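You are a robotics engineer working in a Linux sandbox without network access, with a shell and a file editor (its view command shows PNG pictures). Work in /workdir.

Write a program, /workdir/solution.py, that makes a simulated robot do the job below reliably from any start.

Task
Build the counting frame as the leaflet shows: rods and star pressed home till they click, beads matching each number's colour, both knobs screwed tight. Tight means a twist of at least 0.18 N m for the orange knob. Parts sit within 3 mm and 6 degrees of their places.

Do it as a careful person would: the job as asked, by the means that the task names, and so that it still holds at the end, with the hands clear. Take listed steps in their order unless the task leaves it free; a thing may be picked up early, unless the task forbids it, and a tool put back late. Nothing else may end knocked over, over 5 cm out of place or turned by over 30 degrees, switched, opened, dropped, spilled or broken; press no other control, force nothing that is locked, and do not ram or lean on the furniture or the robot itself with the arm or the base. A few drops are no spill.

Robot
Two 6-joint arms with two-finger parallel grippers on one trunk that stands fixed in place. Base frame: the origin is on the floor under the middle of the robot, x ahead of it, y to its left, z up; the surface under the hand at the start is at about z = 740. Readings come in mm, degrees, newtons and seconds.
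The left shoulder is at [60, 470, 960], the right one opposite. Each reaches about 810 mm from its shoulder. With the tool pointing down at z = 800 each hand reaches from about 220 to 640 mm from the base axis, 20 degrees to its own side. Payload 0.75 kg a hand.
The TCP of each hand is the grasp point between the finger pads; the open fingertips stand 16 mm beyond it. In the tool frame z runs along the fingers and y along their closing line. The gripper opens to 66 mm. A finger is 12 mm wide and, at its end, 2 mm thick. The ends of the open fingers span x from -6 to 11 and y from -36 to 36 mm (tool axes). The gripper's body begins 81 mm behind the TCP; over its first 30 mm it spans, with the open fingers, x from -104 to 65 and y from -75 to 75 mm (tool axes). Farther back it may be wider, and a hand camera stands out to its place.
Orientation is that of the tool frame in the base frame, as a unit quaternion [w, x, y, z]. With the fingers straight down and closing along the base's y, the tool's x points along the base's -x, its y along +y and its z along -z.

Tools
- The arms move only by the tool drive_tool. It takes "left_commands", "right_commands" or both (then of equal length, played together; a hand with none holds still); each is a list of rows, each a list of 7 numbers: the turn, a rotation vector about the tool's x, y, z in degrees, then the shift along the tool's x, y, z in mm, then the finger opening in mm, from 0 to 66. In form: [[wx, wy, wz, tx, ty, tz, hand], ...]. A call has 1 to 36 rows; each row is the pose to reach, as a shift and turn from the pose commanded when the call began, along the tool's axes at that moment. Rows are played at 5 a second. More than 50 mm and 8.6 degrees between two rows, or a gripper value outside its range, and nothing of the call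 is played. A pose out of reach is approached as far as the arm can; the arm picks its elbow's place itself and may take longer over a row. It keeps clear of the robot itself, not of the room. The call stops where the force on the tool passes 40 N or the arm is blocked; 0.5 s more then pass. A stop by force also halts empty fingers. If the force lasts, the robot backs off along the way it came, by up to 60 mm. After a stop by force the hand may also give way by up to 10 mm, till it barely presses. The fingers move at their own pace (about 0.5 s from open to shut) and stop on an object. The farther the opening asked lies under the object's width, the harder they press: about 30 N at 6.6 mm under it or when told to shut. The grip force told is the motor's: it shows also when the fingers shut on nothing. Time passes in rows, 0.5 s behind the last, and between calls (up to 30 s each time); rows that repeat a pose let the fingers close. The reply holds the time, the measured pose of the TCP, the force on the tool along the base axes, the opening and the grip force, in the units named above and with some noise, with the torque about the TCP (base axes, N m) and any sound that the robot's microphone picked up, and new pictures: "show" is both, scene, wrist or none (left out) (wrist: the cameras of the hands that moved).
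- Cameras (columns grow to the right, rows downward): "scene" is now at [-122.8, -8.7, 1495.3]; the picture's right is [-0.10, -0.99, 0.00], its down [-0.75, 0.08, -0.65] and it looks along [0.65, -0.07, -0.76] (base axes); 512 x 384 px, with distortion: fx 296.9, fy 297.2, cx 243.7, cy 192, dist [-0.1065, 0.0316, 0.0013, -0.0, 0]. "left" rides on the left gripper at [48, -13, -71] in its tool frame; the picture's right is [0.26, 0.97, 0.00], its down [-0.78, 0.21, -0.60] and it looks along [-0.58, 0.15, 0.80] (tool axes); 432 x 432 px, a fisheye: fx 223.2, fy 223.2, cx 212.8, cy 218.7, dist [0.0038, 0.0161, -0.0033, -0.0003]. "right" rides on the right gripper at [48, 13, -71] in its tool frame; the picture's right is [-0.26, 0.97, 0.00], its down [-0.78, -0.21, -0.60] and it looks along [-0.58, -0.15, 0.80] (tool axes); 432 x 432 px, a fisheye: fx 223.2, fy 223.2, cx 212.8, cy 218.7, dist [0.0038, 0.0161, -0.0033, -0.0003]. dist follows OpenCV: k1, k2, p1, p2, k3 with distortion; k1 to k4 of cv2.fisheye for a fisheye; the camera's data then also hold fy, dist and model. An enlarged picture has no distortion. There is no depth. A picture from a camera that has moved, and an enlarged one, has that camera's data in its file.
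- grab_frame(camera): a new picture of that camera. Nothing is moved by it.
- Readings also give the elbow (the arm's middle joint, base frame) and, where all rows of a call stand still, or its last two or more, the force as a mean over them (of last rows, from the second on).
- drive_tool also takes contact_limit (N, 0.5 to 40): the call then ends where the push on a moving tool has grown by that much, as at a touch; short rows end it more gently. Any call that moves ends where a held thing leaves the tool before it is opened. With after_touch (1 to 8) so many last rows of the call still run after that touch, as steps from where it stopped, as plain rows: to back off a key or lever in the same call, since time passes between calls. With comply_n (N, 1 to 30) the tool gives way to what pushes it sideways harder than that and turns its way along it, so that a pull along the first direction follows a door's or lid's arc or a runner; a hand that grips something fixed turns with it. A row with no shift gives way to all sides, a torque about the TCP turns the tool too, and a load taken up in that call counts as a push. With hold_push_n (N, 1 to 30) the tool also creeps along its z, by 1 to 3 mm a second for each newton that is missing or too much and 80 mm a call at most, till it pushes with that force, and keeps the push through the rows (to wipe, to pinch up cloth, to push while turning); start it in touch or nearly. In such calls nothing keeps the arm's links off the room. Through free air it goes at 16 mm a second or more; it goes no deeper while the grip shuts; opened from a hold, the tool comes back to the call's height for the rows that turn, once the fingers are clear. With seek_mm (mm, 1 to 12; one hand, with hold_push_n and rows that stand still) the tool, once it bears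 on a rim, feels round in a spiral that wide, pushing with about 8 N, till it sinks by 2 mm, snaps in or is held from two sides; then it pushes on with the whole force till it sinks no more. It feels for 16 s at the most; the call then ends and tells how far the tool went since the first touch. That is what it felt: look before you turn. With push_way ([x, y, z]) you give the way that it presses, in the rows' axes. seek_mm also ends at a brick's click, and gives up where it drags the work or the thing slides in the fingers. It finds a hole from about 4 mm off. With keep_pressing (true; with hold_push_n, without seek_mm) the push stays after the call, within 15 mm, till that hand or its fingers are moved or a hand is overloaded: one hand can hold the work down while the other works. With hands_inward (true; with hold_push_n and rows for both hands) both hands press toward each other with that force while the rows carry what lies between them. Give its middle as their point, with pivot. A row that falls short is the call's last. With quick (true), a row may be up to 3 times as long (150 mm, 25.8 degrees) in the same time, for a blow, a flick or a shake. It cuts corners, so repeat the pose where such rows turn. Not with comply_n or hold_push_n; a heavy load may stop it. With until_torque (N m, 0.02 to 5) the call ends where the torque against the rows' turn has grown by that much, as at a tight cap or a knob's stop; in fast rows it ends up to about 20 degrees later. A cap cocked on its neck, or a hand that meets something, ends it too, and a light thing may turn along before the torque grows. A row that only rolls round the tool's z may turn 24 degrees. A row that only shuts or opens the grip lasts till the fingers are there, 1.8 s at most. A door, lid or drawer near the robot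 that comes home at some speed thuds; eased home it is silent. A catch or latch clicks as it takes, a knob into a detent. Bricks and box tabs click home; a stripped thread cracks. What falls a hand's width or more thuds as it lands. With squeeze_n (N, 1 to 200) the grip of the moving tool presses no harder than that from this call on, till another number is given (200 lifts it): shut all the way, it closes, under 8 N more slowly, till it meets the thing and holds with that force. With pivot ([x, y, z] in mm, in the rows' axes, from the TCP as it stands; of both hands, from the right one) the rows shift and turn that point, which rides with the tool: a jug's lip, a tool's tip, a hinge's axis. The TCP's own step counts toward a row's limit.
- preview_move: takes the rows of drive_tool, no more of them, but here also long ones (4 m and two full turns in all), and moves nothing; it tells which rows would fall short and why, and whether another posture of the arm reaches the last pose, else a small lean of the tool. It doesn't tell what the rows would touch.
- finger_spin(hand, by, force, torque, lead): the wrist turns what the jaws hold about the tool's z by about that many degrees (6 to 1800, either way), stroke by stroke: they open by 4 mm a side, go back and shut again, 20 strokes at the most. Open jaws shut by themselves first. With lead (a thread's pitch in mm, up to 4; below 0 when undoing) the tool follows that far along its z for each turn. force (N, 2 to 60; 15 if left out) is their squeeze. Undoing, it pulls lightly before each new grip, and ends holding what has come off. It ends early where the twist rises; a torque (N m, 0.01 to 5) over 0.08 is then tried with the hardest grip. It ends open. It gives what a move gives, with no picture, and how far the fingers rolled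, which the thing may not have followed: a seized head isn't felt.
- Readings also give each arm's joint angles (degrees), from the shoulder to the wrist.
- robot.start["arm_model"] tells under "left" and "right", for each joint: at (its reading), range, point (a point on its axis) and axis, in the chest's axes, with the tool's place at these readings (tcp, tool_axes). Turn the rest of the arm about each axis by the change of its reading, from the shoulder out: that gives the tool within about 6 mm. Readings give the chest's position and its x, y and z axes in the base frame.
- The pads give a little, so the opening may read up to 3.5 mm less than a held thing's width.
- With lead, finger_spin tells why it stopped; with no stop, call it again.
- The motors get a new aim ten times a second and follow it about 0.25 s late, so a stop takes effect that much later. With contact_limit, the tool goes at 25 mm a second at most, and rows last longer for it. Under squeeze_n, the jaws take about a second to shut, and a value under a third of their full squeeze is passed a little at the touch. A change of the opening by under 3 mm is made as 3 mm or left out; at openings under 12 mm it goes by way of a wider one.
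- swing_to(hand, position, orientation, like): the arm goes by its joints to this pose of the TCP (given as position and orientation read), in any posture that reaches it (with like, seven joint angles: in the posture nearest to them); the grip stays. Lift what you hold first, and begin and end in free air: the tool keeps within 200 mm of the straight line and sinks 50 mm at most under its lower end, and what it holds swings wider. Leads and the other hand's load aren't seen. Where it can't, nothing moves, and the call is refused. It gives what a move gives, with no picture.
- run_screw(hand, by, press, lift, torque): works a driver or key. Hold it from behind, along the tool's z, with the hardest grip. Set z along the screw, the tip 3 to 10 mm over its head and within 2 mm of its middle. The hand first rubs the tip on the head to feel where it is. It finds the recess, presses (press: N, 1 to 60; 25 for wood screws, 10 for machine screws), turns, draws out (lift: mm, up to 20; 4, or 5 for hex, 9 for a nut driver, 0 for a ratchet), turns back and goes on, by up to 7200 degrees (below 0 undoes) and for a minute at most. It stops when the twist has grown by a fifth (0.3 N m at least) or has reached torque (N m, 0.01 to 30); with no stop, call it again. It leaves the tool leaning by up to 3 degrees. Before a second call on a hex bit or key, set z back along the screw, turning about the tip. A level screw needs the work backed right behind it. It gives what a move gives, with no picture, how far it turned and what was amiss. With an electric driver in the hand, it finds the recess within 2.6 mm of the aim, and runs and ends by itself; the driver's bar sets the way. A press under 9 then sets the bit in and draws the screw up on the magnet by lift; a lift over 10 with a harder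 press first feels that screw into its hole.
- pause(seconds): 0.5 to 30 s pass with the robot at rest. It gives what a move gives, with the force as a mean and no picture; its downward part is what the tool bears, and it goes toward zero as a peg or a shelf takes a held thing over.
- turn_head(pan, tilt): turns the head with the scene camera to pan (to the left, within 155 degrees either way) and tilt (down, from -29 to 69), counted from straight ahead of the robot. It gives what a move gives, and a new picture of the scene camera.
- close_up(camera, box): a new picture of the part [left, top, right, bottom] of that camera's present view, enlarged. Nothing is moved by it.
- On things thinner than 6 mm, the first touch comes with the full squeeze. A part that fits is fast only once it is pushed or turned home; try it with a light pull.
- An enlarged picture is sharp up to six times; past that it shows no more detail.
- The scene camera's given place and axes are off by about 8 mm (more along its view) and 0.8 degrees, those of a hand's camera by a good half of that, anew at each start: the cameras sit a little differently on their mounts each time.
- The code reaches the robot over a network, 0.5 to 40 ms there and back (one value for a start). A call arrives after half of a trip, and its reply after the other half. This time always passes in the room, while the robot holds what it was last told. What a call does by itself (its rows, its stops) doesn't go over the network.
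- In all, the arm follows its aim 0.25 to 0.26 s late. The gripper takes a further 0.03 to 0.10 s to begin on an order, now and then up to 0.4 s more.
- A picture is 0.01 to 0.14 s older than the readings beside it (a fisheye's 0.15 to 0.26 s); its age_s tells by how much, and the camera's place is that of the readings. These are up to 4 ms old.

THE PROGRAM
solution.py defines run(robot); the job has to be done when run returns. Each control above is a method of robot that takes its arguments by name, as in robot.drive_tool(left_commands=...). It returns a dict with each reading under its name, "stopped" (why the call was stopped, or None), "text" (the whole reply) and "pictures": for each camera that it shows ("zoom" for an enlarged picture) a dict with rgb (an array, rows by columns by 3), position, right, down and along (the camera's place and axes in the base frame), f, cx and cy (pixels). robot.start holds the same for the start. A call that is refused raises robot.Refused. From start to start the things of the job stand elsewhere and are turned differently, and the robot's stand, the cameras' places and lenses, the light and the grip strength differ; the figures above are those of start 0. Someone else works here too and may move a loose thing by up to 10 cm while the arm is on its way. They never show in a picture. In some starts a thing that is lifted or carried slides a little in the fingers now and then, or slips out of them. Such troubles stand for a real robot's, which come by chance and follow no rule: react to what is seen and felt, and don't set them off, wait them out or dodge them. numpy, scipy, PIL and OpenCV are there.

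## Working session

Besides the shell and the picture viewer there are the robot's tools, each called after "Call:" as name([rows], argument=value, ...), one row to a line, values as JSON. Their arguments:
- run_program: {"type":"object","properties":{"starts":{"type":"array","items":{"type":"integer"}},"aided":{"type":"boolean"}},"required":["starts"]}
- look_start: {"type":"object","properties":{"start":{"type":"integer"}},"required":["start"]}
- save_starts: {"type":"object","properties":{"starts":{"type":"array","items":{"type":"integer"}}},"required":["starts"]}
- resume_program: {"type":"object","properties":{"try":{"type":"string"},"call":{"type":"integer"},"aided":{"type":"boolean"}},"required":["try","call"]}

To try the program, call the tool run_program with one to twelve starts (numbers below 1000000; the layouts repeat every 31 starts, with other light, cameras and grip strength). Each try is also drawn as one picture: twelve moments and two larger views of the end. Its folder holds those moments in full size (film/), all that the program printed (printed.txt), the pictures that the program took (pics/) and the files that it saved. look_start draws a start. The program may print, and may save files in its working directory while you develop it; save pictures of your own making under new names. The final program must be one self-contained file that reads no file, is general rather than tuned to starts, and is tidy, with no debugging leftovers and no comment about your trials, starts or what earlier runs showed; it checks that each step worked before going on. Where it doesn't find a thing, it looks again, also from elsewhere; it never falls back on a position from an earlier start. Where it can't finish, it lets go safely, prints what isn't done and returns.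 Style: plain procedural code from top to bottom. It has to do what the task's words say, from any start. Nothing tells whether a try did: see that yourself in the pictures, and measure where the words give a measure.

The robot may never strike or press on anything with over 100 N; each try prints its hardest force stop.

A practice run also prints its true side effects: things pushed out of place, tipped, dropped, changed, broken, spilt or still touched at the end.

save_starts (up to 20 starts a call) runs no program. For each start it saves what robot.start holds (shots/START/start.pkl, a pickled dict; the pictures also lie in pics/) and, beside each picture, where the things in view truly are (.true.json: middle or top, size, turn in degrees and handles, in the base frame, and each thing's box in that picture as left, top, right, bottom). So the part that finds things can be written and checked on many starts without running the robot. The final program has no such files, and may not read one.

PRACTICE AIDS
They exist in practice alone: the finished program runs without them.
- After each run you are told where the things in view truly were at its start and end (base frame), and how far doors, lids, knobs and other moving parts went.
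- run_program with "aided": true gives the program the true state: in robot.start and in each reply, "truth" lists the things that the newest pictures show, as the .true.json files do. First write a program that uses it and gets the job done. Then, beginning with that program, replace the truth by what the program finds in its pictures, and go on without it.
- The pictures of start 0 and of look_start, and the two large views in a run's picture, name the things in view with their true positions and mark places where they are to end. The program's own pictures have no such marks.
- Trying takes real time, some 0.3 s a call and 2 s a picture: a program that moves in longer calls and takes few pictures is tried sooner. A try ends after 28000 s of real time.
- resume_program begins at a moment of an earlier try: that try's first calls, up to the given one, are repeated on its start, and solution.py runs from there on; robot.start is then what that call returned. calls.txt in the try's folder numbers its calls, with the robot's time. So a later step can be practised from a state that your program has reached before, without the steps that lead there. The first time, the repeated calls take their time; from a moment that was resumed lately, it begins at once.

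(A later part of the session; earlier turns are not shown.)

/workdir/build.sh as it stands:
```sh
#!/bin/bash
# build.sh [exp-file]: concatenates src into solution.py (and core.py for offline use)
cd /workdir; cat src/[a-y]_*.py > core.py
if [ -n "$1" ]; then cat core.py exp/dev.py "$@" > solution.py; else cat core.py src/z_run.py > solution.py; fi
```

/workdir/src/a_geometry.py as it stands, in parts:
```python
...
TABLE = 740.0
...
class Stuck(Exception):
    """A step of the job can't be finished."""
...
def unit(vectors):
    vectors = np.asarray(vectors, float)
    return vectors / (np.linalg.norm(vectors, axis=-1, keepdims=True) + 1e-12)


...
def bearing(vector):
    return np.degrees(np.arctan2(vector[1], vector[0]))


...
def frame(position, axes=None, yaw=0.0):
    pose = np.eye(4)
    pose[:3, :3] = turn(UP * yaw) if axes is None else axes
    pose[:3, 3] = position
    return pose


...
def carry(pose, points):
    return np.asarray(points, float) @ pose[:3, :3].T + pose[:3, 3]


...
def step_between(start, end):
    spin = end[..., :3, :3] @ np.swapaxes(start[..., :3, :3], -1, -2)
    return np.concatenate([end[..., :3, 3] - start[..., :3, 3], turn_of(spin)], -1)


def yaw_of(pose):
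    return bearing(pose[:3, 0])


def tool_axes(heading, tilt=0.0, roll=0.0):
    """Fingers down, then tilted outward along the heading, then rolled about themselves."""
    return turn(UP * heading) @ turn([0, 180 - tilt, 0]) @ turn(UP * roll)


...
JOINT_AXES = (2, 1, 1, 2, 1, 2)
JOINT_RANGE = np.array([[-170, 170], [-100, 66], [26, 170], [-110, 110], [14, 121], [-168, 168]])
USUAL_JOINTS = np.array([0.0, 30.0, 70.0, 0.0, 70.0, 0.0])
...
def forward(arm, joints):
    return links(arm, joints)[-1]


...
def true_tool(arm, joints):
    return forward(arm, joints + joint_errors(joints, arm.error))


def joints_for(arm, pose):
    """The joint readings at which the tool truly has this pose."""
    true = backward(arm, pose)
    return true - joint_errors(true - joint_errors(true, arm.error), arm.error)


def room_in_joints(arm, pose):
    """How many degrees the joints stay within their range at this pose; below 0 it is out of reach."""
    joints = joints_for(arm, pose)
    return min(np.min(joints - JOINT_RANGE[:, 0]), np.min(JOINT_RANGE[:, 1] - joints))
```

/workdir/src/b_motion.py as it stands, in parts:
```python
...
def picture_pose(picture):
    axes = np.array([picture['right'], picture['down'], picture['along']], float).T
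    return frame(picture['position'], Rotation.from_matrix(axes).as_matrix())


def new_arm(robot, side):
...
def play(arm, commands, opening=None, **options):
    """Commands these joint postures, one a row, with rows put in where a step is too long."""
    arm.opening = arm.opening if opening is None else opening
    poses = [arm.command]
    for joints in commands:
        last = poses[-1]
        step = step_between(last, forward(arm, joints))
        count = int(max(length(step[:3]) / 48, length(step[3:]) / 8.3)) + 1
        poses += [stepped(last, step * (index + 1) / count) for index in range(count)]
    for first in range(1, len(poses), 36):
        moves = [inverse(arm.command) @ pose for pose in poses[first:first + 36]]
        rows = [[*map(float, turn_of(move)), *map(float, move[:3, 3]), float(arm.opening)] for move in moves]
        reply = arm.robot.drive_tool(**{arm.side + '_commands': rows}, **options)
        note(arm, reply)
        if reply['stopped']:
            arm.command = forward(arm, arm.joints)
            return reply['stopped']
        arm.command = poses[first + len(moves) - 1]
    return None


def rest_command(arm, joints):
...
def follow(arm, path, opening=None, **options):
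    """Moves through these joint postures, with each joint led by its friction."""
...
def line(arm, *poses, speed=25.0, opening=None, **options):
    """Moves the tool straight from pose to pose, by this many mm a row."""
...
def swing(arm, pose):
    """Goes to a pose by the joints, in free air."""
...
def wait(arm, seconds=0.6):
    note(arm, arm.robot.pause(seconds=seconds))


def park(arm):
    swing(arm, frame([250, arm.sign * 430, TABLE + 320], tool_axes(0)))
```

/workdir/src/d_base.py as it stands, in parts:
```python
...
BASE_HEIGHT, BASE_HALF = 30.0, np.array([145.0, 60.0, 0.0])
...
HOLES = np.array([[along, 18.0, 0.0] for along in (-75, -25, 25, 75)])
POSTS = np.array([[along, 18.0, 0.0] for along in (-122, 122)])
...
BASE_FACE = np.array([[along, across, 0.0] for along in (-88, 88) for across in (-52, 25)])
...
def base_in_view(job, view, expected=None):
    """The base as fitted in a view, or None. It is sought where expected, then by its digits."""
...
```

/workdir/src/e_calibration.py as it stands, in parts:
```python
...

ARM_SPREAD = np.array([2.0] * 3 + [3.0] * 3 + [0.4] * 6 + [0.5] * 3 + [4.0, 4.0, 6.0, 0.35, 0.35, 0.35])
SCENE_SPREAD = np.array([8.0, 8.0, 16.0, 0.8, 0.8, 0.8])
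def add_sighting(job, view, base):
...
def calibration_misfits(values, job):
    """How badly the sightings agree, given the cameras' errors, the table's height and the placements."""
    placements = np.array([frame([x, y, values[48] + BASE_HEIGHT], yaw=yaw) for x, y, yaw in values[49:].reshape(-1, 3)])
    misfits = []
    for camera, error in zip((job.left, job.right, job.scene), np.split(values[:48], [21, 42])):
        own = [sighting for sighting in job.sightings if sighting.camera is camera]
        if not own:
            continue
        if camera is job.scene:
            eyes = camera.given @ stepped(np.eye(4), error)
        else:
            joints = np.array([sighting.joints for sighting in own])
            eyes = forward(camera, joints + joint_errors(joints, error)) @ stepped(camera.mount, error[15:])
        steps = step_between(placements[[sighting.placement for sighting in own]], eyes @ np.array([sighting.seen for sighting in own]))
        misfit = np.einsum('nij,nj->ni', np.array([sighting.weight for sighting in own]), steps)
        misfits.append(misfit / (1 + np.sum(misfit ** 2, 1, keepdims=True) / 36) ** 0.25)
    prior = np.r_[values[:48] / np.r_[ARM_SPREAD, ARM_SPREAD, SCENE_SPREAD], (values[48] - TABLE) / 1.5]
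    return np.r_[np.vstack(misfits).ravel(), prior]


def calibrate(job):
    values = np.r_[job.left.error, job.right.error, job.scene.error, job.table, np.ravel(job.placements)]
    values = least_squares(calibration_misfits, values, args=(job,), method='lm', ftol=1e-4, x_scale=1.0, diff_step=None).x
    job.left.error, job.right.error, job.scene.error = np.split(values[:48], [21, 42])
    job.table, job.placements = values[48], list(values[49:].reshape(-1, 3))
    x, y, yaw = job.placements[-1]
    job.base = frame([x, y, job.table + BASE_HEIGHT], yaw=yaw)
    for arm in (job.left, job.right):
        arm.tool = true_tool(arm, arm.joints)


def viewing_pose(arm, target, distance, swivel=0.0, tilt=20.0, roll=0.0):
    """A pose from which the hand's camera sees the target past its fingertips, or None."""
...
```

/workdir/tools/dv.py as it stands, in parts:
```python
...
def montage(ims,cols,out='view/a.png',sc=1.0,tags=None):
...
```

```bash
cd /workdir
python3 - <<'E'
s=open('/workdir/src/e_calibration.py').read()
s=s.replace("[2.0] * 3 + [3.0] * 3 + [0.4] * 6 + [0.5] * 3 + [4.0, 4.0, 6.0, 0.35, 0.35, 0.35]","[0.8] * 3 + [2.5] * 3 + [0.25] * 9 + [3.5, 3.5, 5.0, 0.3, 0.3, 0.3]")
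s=s.replace("""        misfit = np.einsum('nij,nj->ni', np.array([sighting.weight for sighting in own]), steps)
        misfits.append(misfit / (1 + np.sum(misfit ** 2, 1, keepdims=True) / 36) ** 0.25)
""","""        misfits.append(np.einsum('nij,nj->ni', np.array([sighting.weight for sighting in own]), steps))
""")
s=s.replace("""    values = least_squares(calibration_misfits, values, args=(job,), method='lm', ftol=1e-4, x_scale=1.0, diff_step=None).x
""","""    result = least_squares(calibration_misfits, values, args=(job,), method='lm', ftol=1e-5)
    values = result.x
""").replace('def calibrate(job):\n','def calibrate(job):\n    """Fits the errors to all sightings, and tells how many times its expected size the misfit is."""\n')
s=s.replace("""        arm.tool = true_tool(arm, arm.joints)
""","""        arm.tool = true_tool(arm, arm.joints)
    return np.sqrt(np.sum(result.fun ** 2) / (6 * len(job.sightings)))
""").replace("(values[48] - TABLE) / 1.5","(values[48] - TABLE) / 1.0")
s+='''

def base_from_head(job):
    """Finds the base with the head's camera. Gives the close view and the fit, or None."""
    regions = [[[x, y + across, job.table] for x in (near, near + 330) for across in (-220, 220)]
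               for near, y in ((370, 0), (190, 0), (300, -200), (300, 200))]
    for region in ([carry(job.base, BASE_FACE * 1.3)] if job.base is not None else []) + regions:
        base = base_in_view(job, look(job, job.scene, region))
        if base and base.pose[0, 3] < 700:
            view = look(job, job.scene, carry(base.pose, BASE_FACE), 8)
            base = base_in_view(job, view, base.pose)
            if base:
                return view, base
    return None


def new_placement(job):
    """Notes where the base stands now, as the head's camera sees it."""
    found = base_from_head(job)
    if found is None:
        park(job.left)
        park(job.right)
        found = base_from_head(job)
    if found is None:
        raise Stuck('the base is not to be seen')
    view, base = found
    job.placements.append(np.array([*base.pose[:2, 3], yaw_of(base.pose)]))
    job.base = frame([*base.pose[:2, 3], job.table + BASE_HEIGHT], yaw=yaw_of(base.pose))
    add_sighting(job, view, base)


def sight_base(job, arm, stations):
    """Views the base from these stations of a hand's camera, and tells how many showed it."""
    face, count = carry(job.base, BASE_FACE), 0
    for station in stations:
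        pose = viewing_pose(arm, face.mean(0), *station)
        if pose is None:
            continue
        swing(arm, pose)
        wait(arm)
        view = look(job, arm, face, 12 if arm.error.any() else 45)
        base = base_in_view(job, view)
        if base:
            add_sighting(job, view, base)
            count += 1
    return count


def learn_errors(job):
    """Calibrates both arms and all cameras on the base where it stands."""
    stations = ((330, 0, 15, 0), (320, 40, 25, 75), (470, 25, 35, -60), (480, -10, 35, 40), (330, -45, 25, -75), (300, -15, 5, 60))
    for _ in range(3):
        job.sightings, job.placements = [], []
        new_placement(job)
        counts = []
        for arm in (job.left, job.right):
            counts.append(sight_base(job, arm, stations))
            park(arm)
        if min(counts) >= 4 and calibrate(job) < 2.5:
            return
        job.left.error, job.right.error, job.scene.error, job.table = np.zeros(21), np.zeros(21), np.zeros(6), TABLE
    raise Stuck('the cameras could not be calibrated on the base')


def new_job(robot):
    """Parks the arms, so that the head's camera sees the whole table, and sets up the records."""
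    job = Record(robot=robot, left=new_arm(robot, 'left'), right=new_arm(robot, 'right'), table=TABLE, base=None,
                 empty_holes=[0, 1, 2, 3])
    park(job.left)
    park(job.right)
    picture = robot.turn_head(pan=0, tilt=50)['pictures']['scene']
    job.scene = Record(side='scene', lens=picture, given=picture_pose(picture), error=np.zeros(6), balance=None)
    return job
'''
open('/workdir/src/e_calibration.py','w').write(s)
E
cat > exp/dev.py <<'E'


import pickle, time, os, traceback
np.set_printoptions(precision=2, suppress=True, linewidth=200)
LOG = open('log.txt', 'w')
DEV = Record(calls=0, clock=0, views=0)
def log(*a): print(f'[{DEV.calls} {DEV.clock:.0f}s]', *[round(x, 2) if isinstance(x, float) else x for x in a], file=LOG, flush=True)
class Spy:
    def __init__(self, robot): self.robot, self.start, self.Refused = robot, robot.start, robot.Refused
    def __getattr__(self, name):
        def call(**kw):
            r = getattr(self.robot, name)(**kw); DEV.calls += 1; DEV.clock = r.get('clock', DEV.clock); DEV.last = r
            extra = [l for l in r['text'].split('\n') if l and not l.startswith(('left_', 'right_', 'chest', 'head', 'clock', 'left j', 'right j', 'picture'))]
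            if extra and name != 'close_up': log('  *', name, ' | '.join(extra)[:400])
            return r
        return call
def checkpoint(job, name):
    rb = job.robot; job.robot = job.left.robot = job.right.robot = None
    pickle.dump((job, DEV.calls), open(f'ck_{name}.pkl', 'wb')); job.robot = job.left.robot = job.right.robot = rb; log('CHECKPOINT', name)
def restore(robot, path):
    job, DEV.calls = pickle.load(open(path, 'rb')); job.robot = job.left.robot = job.right.robot = robot; return job
_look = look
def look(job, camera, points, margin=0.0):
    v = _look(job, camera, points, margin); DEV.views += 1; v.number = DEV.calls
    os.makedirs('v', exist_ok=True)
    pickle.dump(dict(png=cv2.imencode('.png', np.clip(v.image, 0, 255).astype(np.uint8))[1], side=camera.side, focal=v.focal, centre=v.centre, pose=v.pose, joints=v.joints,
                     tool=getattr(camera, 'tool', None), base=job.base), open(f'v/{DEV.calls}.pkl', 'wb'))
    return v
E
cat >> tools/dv.py <<'E'
def lv(run,n):
    d=pickle.load(open(f'runs/{run}/v/{n}.pkl','rb')); d['image']=cv2.imdecode(d.pop('png'),1).astype(np.float32); return Record(number=n,**d)
def lvs(run):
    import os
    return sorted(int(f[:-4]) for f in os.listdir(f'runs/{run}/v'))
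def ck(run,name): return pickle.load(open(f'runs/{run}/ck_{name}.pkl','rb'))[0]
E
cat > exp/e4.py <<'E'
def run(robot):
    robot = Spy(robot); job = new_job(robot); learn_errors(job); checkpoint(job, 'cal')
    log(job.base[:3, 3], yaw_of(job.base), job.table, job.left.error, job.right.error, len(job.sightings))
    def show(arm, name, p, size, stations):
        for d, sw, tilt, zmin in stations:
            heading = bearing(np.array(p) - arm.shoulder) + sw
            for more in range(0, 40, 2):
                axes = tool_axes(heading, tilt + more); P = frame(p - axes @ (unit([-0.25, 0.06 * arm.sign, 1]) * d + arm.mount[:3, 3]), axes)
                if room_in_joints(arm, P) > 3: break
            P[2, 3] = max(P[2, 3], zmin); H = P.copy(); H[2, 3] = max(H[2, 3], 920)
            line(arm, H, P, speed=35); wait(arm); log(name, tilt + more, 'err', step_between(P, arm.tool)); look(job, arm, [p], size); line(arm, H, speed=35)
    swing(job.left, frame([420, 330, 930], tool_axes(-20, 10)))
    show(job.left, 'bead', [438, 304, 754], 22, [(130, 0, 0, 790), (125, 0, 40, 790)])
    park(job.left); swing(job.right, frame([420, -300, 930], tool_axes(20, 10)))
    show(job.right, 'knob', [462, -308, 757], 22, [(135, 0, 0, 800), (135, -20, 42, 800)])
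    show(job.right, 'star', [624, -309, 752], 30, [(140, 0, 10, 800), (135, -20, 42, 800)])
    show(job.right, 'rod', [476, -383, 872], 8, [(125, 0, 0, 900), (125, 0, 50, 890)])
    show(job.right, 'holder', [476, -383, 772], 25, [(200, -35, 35, 850)])
    show(job.right, 'rail', [524, -163, 765], 35, [(140, 0, 0, 800), (135, -10, 42, 800)])
    show(job.right, 'railend', [407, -127, 757], 22, [(140, 0, 0, 800), (135, 30, 40, 800)])
    show(job.right, 'hole', carry(job.base, HOLES[1]), 8, [(240, 0, 0, 930)])
    for arm in (job.left, job.right): look(job, arm, carry(arm.tool, [[0, 0, 10]]), 40)
E
./build.sh exp/e4.py
```

```text
(no output)
```

Call:
run_program(starts=[0])

```text
start 0: the program ran to its end; ended at 133 s after 104 calls; force stops 0; side effects: none; picture: runs/016_start0/film.png
truly, at the start (base frame, mm): counting frame base middle [506.0, 61.0, 813.0], turned -25.0 degrees; purple bead middle [570.0, 311.0, 754.0], turned -87.0 degrees; blue bead middle [434.0, 369.0, 754.0], turned -87.0 degrees; blue bead middle [634.0, 348.0, 754.0], turned -87.0 degrees; red bead middle [502.0, 340.0, 754.0], turned -87.0 degrees; red bead middle [638.0, 282.0, 754.0], turned -87.0 degrees; red bead middle [498.0, 406.0, 754.0], turned -87.0 degrees; green bead middle [438.0, 304.0, 754.0], turned -87.0 degrees; green bead middle [630.0, 414.0, 754.0], turned -87.0 degrees; green bead middle [506.0, 275.0, 754.0], turned -87.0 degrees; green bead middle [566.0, 377.0, 754.0], turned -87.0 degrees; top rail middle [524.0, -163.0, 761.0], turned -17.0 degrees; bead rod middle [476.0, -383.0, 812.0], turned -90.0 degrees; bead rod middle [526.0, -383.0, 812.0], turned -90.0 degrees; bead rod middle [576.0, -383.0, 812.0], turned -90.0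 degrees; bead rod middle [626.0, -384.0, 812.0], turned -90.0 degrees
truly, at the end (base frame, mm): counting frame base middle [506.0, 61.0, 813.0], turned -25.0 degrees; purple bead middle [570.0, 311.0, 754.0], turned -87.0 degrees; blue bead middle [434.0, 369.0, 754.0], turned -87.0 degrees; blue bead middle [634.0, 348.0, 754.0], turned -87.0 degrees; red bead middle [502.0, 340.0, 754.0], turned -87.0 degrees; red bead middle [638.0, 282.0, 754.0], turned -87.0 degrees; red bead middle [498.0, 406.0, 754.0], turned -87.0 degrees; green bead middle [438.0, 304.0, 754.0], turned -87.0 degrees; green bead middle [630.0, 414.0, 754.0], turned -87.0 degrees; green bead middle [506.0, 275.0, 754.0], turned -87.0 degrees; green bead middle [566.0, 377.0, 754.0], turned -87.0 degrees; top rail middle [524.0, -163.0, 761.0], turned -17.0 degrees; bead rod middle [476.0, -383.0, 812.0], turned -90.0 degrees; bead rod middle [526.0, -383.0, 812.0], turned -90.0 degrees; bead rod middle [576.0, -383.0, 812.0], turned -90.0 degrees; bead rod middle [626.0, -384.0, 812.0], turned -90.0 degrees
```

```bash
cd /workdir; cat runs/016_start0/log.txt | cut -c1-330; python3 - <<'E'
import sys; sys.path.insert(0,'tools')
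from dv import *
R='016_start0'; N=lvs(R)[-16:]; montage([lv(R,n).image for n in N],4,sc=0.85,tags=N)
E
```

```text
[43 48s] CHECKPOINT cal
[43 48s] [502.94  59.12 770.07] -25.56 740.07 [ 0.08  0.09  0.12 -1.25 -0.17  3.89  0.   -0.03 -0.01  0.09  0.03  0.01 -0.03 -0.   -0.04  0.22  1.6   1.06 -0.31 -0.02  0.05] [-0.4   0.19  0.   -0.16  1.85 -1.2  -0.08 -0.09  0.04  0.06  0.08 -0.01 -0.08 -0.    0.01 -5.38 -2.75  6.03 -0.02 -0.22 -0.01] 13
[46 53s] bead 0 err [-0.76  1.47  1.46 -0.15 -0.06  0.17]
[49 57s]   * drive_tool left hand out of reach, approached as far as the arm can: row 9 (row 9: the arm can't take that pose from this posture; short by 6.0 mm and 8.0 degrees)
[50 58s] bead 78 err [ 21.6   -7.19 129.74  13.17  29.49   0.53]
[56 68s] knob 0 err [ 0.08 -0.46  3.17  0.23 -0.29  0.13]
[59 73s]   * drive_tool right hand out of reach, approached as far as the arm can: row 16 (row 16: joint 6 at its end (1 is at the shoulder); short by 22.0 mm and 0.0 degrees)
[60 74s] knob 80 err [ 2.21  0.18 83.12 -0.21  0.23 -0.15]
[64 81s] star 10 err [ 0.47  4.38 66.66 -0.6   1.65  0.1 ]
[66 82s]   * drive_tool right hand out of reach, approached as far as the arm can: row 3 (row 3: the arm is stretched; short by 3.0 mm and 0.0 degrees)
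[67 83s]   * drive_tool right hand out of reach, approached as far as the arm can: row 1 (row 1: the arm is stretched; short by 21.0 mm and 2.0 degrees)
[68 84s] star 46 err [ 41.02   4.6  200.22  -3.69  34.7   19.29]
[70 85s]   * drive_tool right hand out of reach, approached as far as the arm can: row 1 (row 1: the arm is stretched; short by 42.0 mm and 6.0 degrees)
[71 86s]   * drive_tool right hand out of reach, approached as far as the arm can: row 1 (row 1: the arm is stretched; short by 17.0 mm and 8.0 degrees)
[72 87s] rod 0 err [137.45  77.87  83.39   2.48 -10.98   4.05]
[74 88s]   * drive_tool right hand out of reach, approached as far as the arm can: row 1 (row 1: the arm is stretched; short by 38.0 mm and 3.0 degrees)
[75 88s]   * drive_tool right hand out of reach, approached as far as the arm can: row 1 (row 1: the arm is stretched; short by 38.0 mm and 4.0 degrees)
[76 90s] rod 88 err [204.25  93.54 116.26 -18.46  73.8    3.21]
[78 90s]   * drive_tool right hand out of reach, approached as far as the arm can: row 1 (row 1: the arm is stretched; short by 31.0 mm and 8.0 degrees)
[79 91s]   * drive_tool right hand out of reach, approached as far as the arm can: row 1 (row 1: the arm is stretched; short by 25.0 mm and 7.0 degrees)
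[80 92s] holder 35 err [222.38  51.19 136.     1.17  23.48  38.44]
[82 93s]   * drive_tool right hand out of reach, approached as far as the arm can: row 1 (row 1: the arm is stretched; short by 41.0 mm and 6.0 degrees)
[83 94s]   * drive_tool right hand out of reach, approached as far as the arm can: row 1 (row 1: the arm is stretched; short by 40.0 mm and 7.0 degrees)
[84 95s] rail 0 err [  94.44 -145.71  179.34    4.74  -11.14  -17.53]
[86 96s]   * drive_tool right hand out of reach, approached as far as the arm can: row 2 (row 2: the arm is stretched; short by 35.0 mm and 3.0 degrees)
[88 103s] rail 80 err [ 120.1  -149.03  126.73    5.93  -14.28  -20.91]
[92 113s] railend 0 err [ 142.6  -135.67  125.71    6.29  -14.58  -20.87]
[96 121s] railend 40 err [ 135.56 -130.32  116.85    5.7   -14.59  -21.09]
[100 129s] hole 20 err [ 160.46 -165.14  162.05    6.84  -15.35  -20.74]
```

View /workdir/view/a.png

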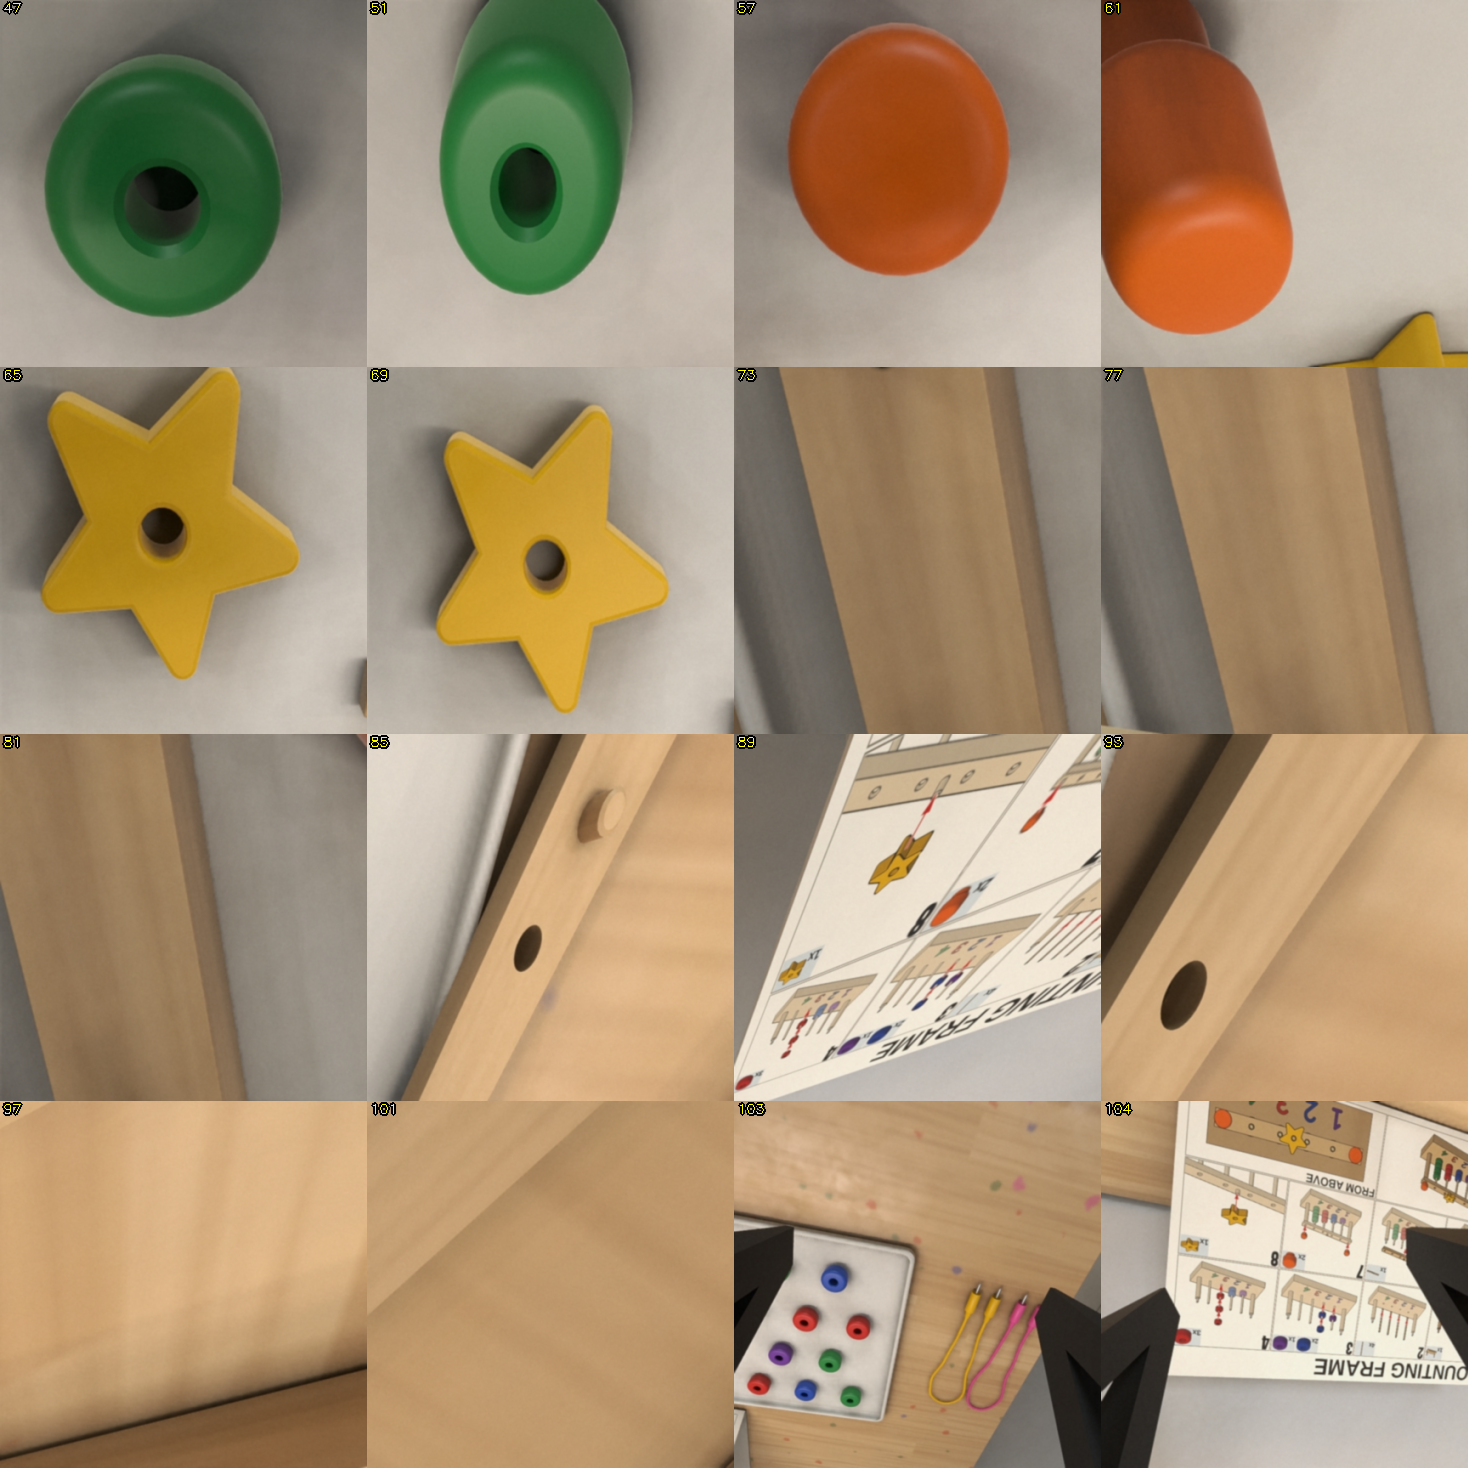

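```bash
cd /workdir; python3 - <<'E'
s=open('/workdir/src/b_motion.py').read()
s=s.replace("""    arm.opening = arm.opening if opening is None else opening
    poses = [arm.command]
""","""    arm.opening = arm.opening if opening is None else opening
    if arm.command is None:
        swing(arm, arm.tool)
    poses = [arm.command]
""").replace("""        if reply['stopped']:
            arm.command = forward(arm, arm.joints)
            return reply['stopped']
""","""        if reply['stopped']:
            arm.command = forward(arm, arm.joints)
            return reply['stopped']
        if 'out of reach' in reply['text']:
            arm.command = None
            return 'out of reach'
""").replace("""        last = pose
    return follow(arm, path, opening, **options)
""","""        last = pose
    if min(room_of(joints) for joints in path) < min(room_of(arm.joints) - 2, -6):
        raise Stuck(f'the {arm.side} hand has no straight way to its goal')
    return follow(arm, path, opening, **options)
""")
open('/workdir/src/b_motion.py','w').write(s)
s=open('/workdir/src/a_geometry.py').read()
s=s[:s.index('def room_in_joints')]+'''def room_of(joints):
    """How many degrees the joints stay within their range; below 0 they are out of it."""
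    return min(np.min(joints - JOINT_RANGE[:, 0]), np.min(JOINT_RANGE[:, 1] - joints))


def room_in_joints(arm, pose):
    return room_of(joints_for(arm, pose))
'''
s=s.replace("[26, 170], [-110, 110], [14, 121]","[26, 168], [-110, 110], [18, 118]")
open('/workdir/src/a_geometry.py','w').write(s)
E
cat > exp/e4.py <<'E'
def run(robot):
    robot = Spy(robot); job = restore(robot, '/workdir/runs/016_start0/ck_cal.pkl')
    def show(arm, name, p, size, stations):
        for d, tilt, zmin in stations:
            best = None
            for sw in range(-90, 91, 15):
                for more in range(0, 30, 5):
                    axes = tool_axes(bearing(np.array(p) - arm.shoulder) + sw, tilt + more); P = frame(p - axes @ (unit([-0.4, 0.1 * arm.sign, 1]) * d + arm.mount[:3, 3]), axes)
                    P[2, 3] = max(P[2, 3], zmin); H = P.copy(); H[2, 3] = max(H[2, 3], 930)
                    sc = min(room_in_joints(arm, P), room_in_joints(arm, H), 8) - more * .2 - abs(sw) * .01 - (sw * arm.sign < -5) * 3
                    if best is None or sc > best[0]: best = (sc, P, H, sw, more)
            _, P, H, sw, more = best
            swing(arm, H); line(arm, P, speed=35); log(name, tilt + more, sw, 'err', step_between(P, arm.tool)); look(job, arm, [p], size); line(arm, H, speed=35)
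    o = np.array([-2, -2, 0])
    show(job.left, 'bead', o + [438, 304, 754], 22, [(115, 35, 785)])
    park(job.left)
    show(job.right, 'knob', o + [462, -308, 757], 22, [(120, 42, 790)])
    show(job.right, 'star', o + [624, -309, 752], 30, [(125, 30, 790)])
    show(job.right, 'rod', o + [476, -383, 872], 10, [(125, 0, 900), (125, 45, 900)])
    show(job.right, 'holder', o + [476, -383, 775], 25, [(230, 25, 910)])
    show(job.right, 'rail', o + [524, -163, 765], 35, [(130, 0, 800), (125, 40, 800)])
    show(job.right, 'railend', o + [407, -127, 757], 22, [(130, 0, 800), (125, 40, 800)])
    park(job.right)
    show(job.left, 'hole', carry(job.base, HOLES[0]), 8, [(220, 0, 920)])
    show(job.left, 'stud', carry(job.base, POSTS[0] + [0, 0, 108]), 16, [(120, 40, 905)])
E
./build.sh exp/e4.py
```

```text
(no output)
```

Call:
resume_program(try="016_start0", call=43)

```text
start 0: the program ran to its end; ended at 111 s after 50 calls; force stops 0; side effects: none; picture: runs/017_start0/film.png
truly, at the start (base frame, mm): counting frame base middle [506.0, 61.0, 813.0], turned -25.0 degrees; purple bead middle [570.0, 311.0, 754.0], turned -87.0 degrees; blue bead middle [434.0, 369.0, 754.0], turned -87.0 degrees; blue bead middle [634.0, 348.0, 754.0], turned -87.0 degrees; red bead middle [502.0, 340.0, 754.0], turned -87.0 degrees; red bead middle [638.0, 282.0, 754.0], turned -87.0 degrees; red bead middle [498.0, 406.0, 754.0], turned -87.0 degrees; green bead middle [438.0, 304.0, 754.0], turned -87.0 degrees; green bead middle [630.0, 414.0, 754.0], turned -87.0 degrees; green bead middle [506.0, 275.0, 754.0], turned -87.0 degrees; green bead middle [566.0, 377.0, 754.0], turned -87.0 degrees; top rail middle [524.0, -163.0, 761.0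], turned -17.0 degrees; bead rod middle [476.0, -383.0, 812.0], turned -90.0 degrees; bead rod middle [526.0, -383.0, 812.0], turned -90.0 degrees; bead rod middle [576.0, -383.0, 812.0], turned -90.0 degrees; bead rod middle [626.0, -384.0, 812.0], turned -90.0 degrees
truly, at the end (base frame, mm): counting frame base middle [506.0, 61.0, 813.0], turned -25.0 degrees; purple bead middle [570.0, 311.0, 754.0], turned -87.0 degrees; blue bead middle [434.0, 369.0, 754.0], turned -87.0 degrees; blue bead middle [634.0, 348.0, 754.0], turned -87.0 degrees; red bead middle [502.0, 340.0, 754.0], turned -87.0 degrees; red bead middle [638.0, 282.0, 754.0], turned -87.0 degrees; green bead middle [438.0, 304.0, 754.0], turned -87.0 degrees; green bead middle [630.0, 414.0, 754.0], turned -87.0 degrees; green bead middle [506.0, 275.0, 754.0], turned -87.0 degrees; top rail middle [524.0, -163.0, 761.0], turned -17.0 degrees; bead rod middle [476.0, -383.0, 812.0], turned -90.0 degrees; bead rod middle [526.0, -383.0, 812.0], turned -90.0 degrees; bead rod middle [576.0, -383.0, 812.0], turned -90.0 degrees; bead rod middle [626.0, -384.0, 812.0], turned -90.0 degrees; orange knob middle [462.0, -308.0, 757.0], turned -90.0 degrees; orange knob middle [519.0, -331.0, 757.0], turned -177.0 degrees
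```

```bash
cd /workdir; R=$(ls runs | tail -1); echo $R; cat runs/$R/log.txt | cut -c1-230; python3 - <<E
import sys; sys.path.insert(0,'tools')
from dv import *
R='$R'; N=lvs(R)[-16:]; montage([lv(R,n).image for n in N],4,sc=0.85,tags=N)
E
```

```text
017_start0
[45 52s] bead 35 45 err [ 0.39 -0.25  2.39 -0.4  -0.29 -0.01]
[50 60s] knob 42 -45 err [-0.19 -0.14  1.97  0.44 -0.03  0.2 ]
[54 65s] star 30 -30 err [-1.   -0.33  3.02  0.12 -0.1  -0.  ]
[58 69s] rod 0 0 err [ 0.11 -1.14  0.39  0.08 -0.   -0.07]
[62 74s] rod 45 -30 err [ 0.96 -0.52  3.11  0.32 -0.1  -0.14]
[66 78s] holder 25 0 err [ 0.26 -0.73  2.22  0.04 -0.26  0.04]
[70 83s] rail 0 0 err [ 0.42 -2.34  3.33 -0.02 -0.11  0.01]
[74 88s] rail 40 -45 err [-0.2  -0.43  3.89  0.55  0.01 -0.08]
[78 94s] railend 0 0 err [ 0.01 -0.94  2.95  0.08  0.12 -0.04]
[82 99s] railend 40 -45 err [-1.04 -0.52  1.91  0.34  0.1  -0.2 ]
[87 106s] hole 0 0 err [-2.16  0.15  2.4  -0.12 -0.22  0.01]
[91 110s] stud 40 30 err [-0.53  0.63  2.85 -0.43  0.06  0.09]
```

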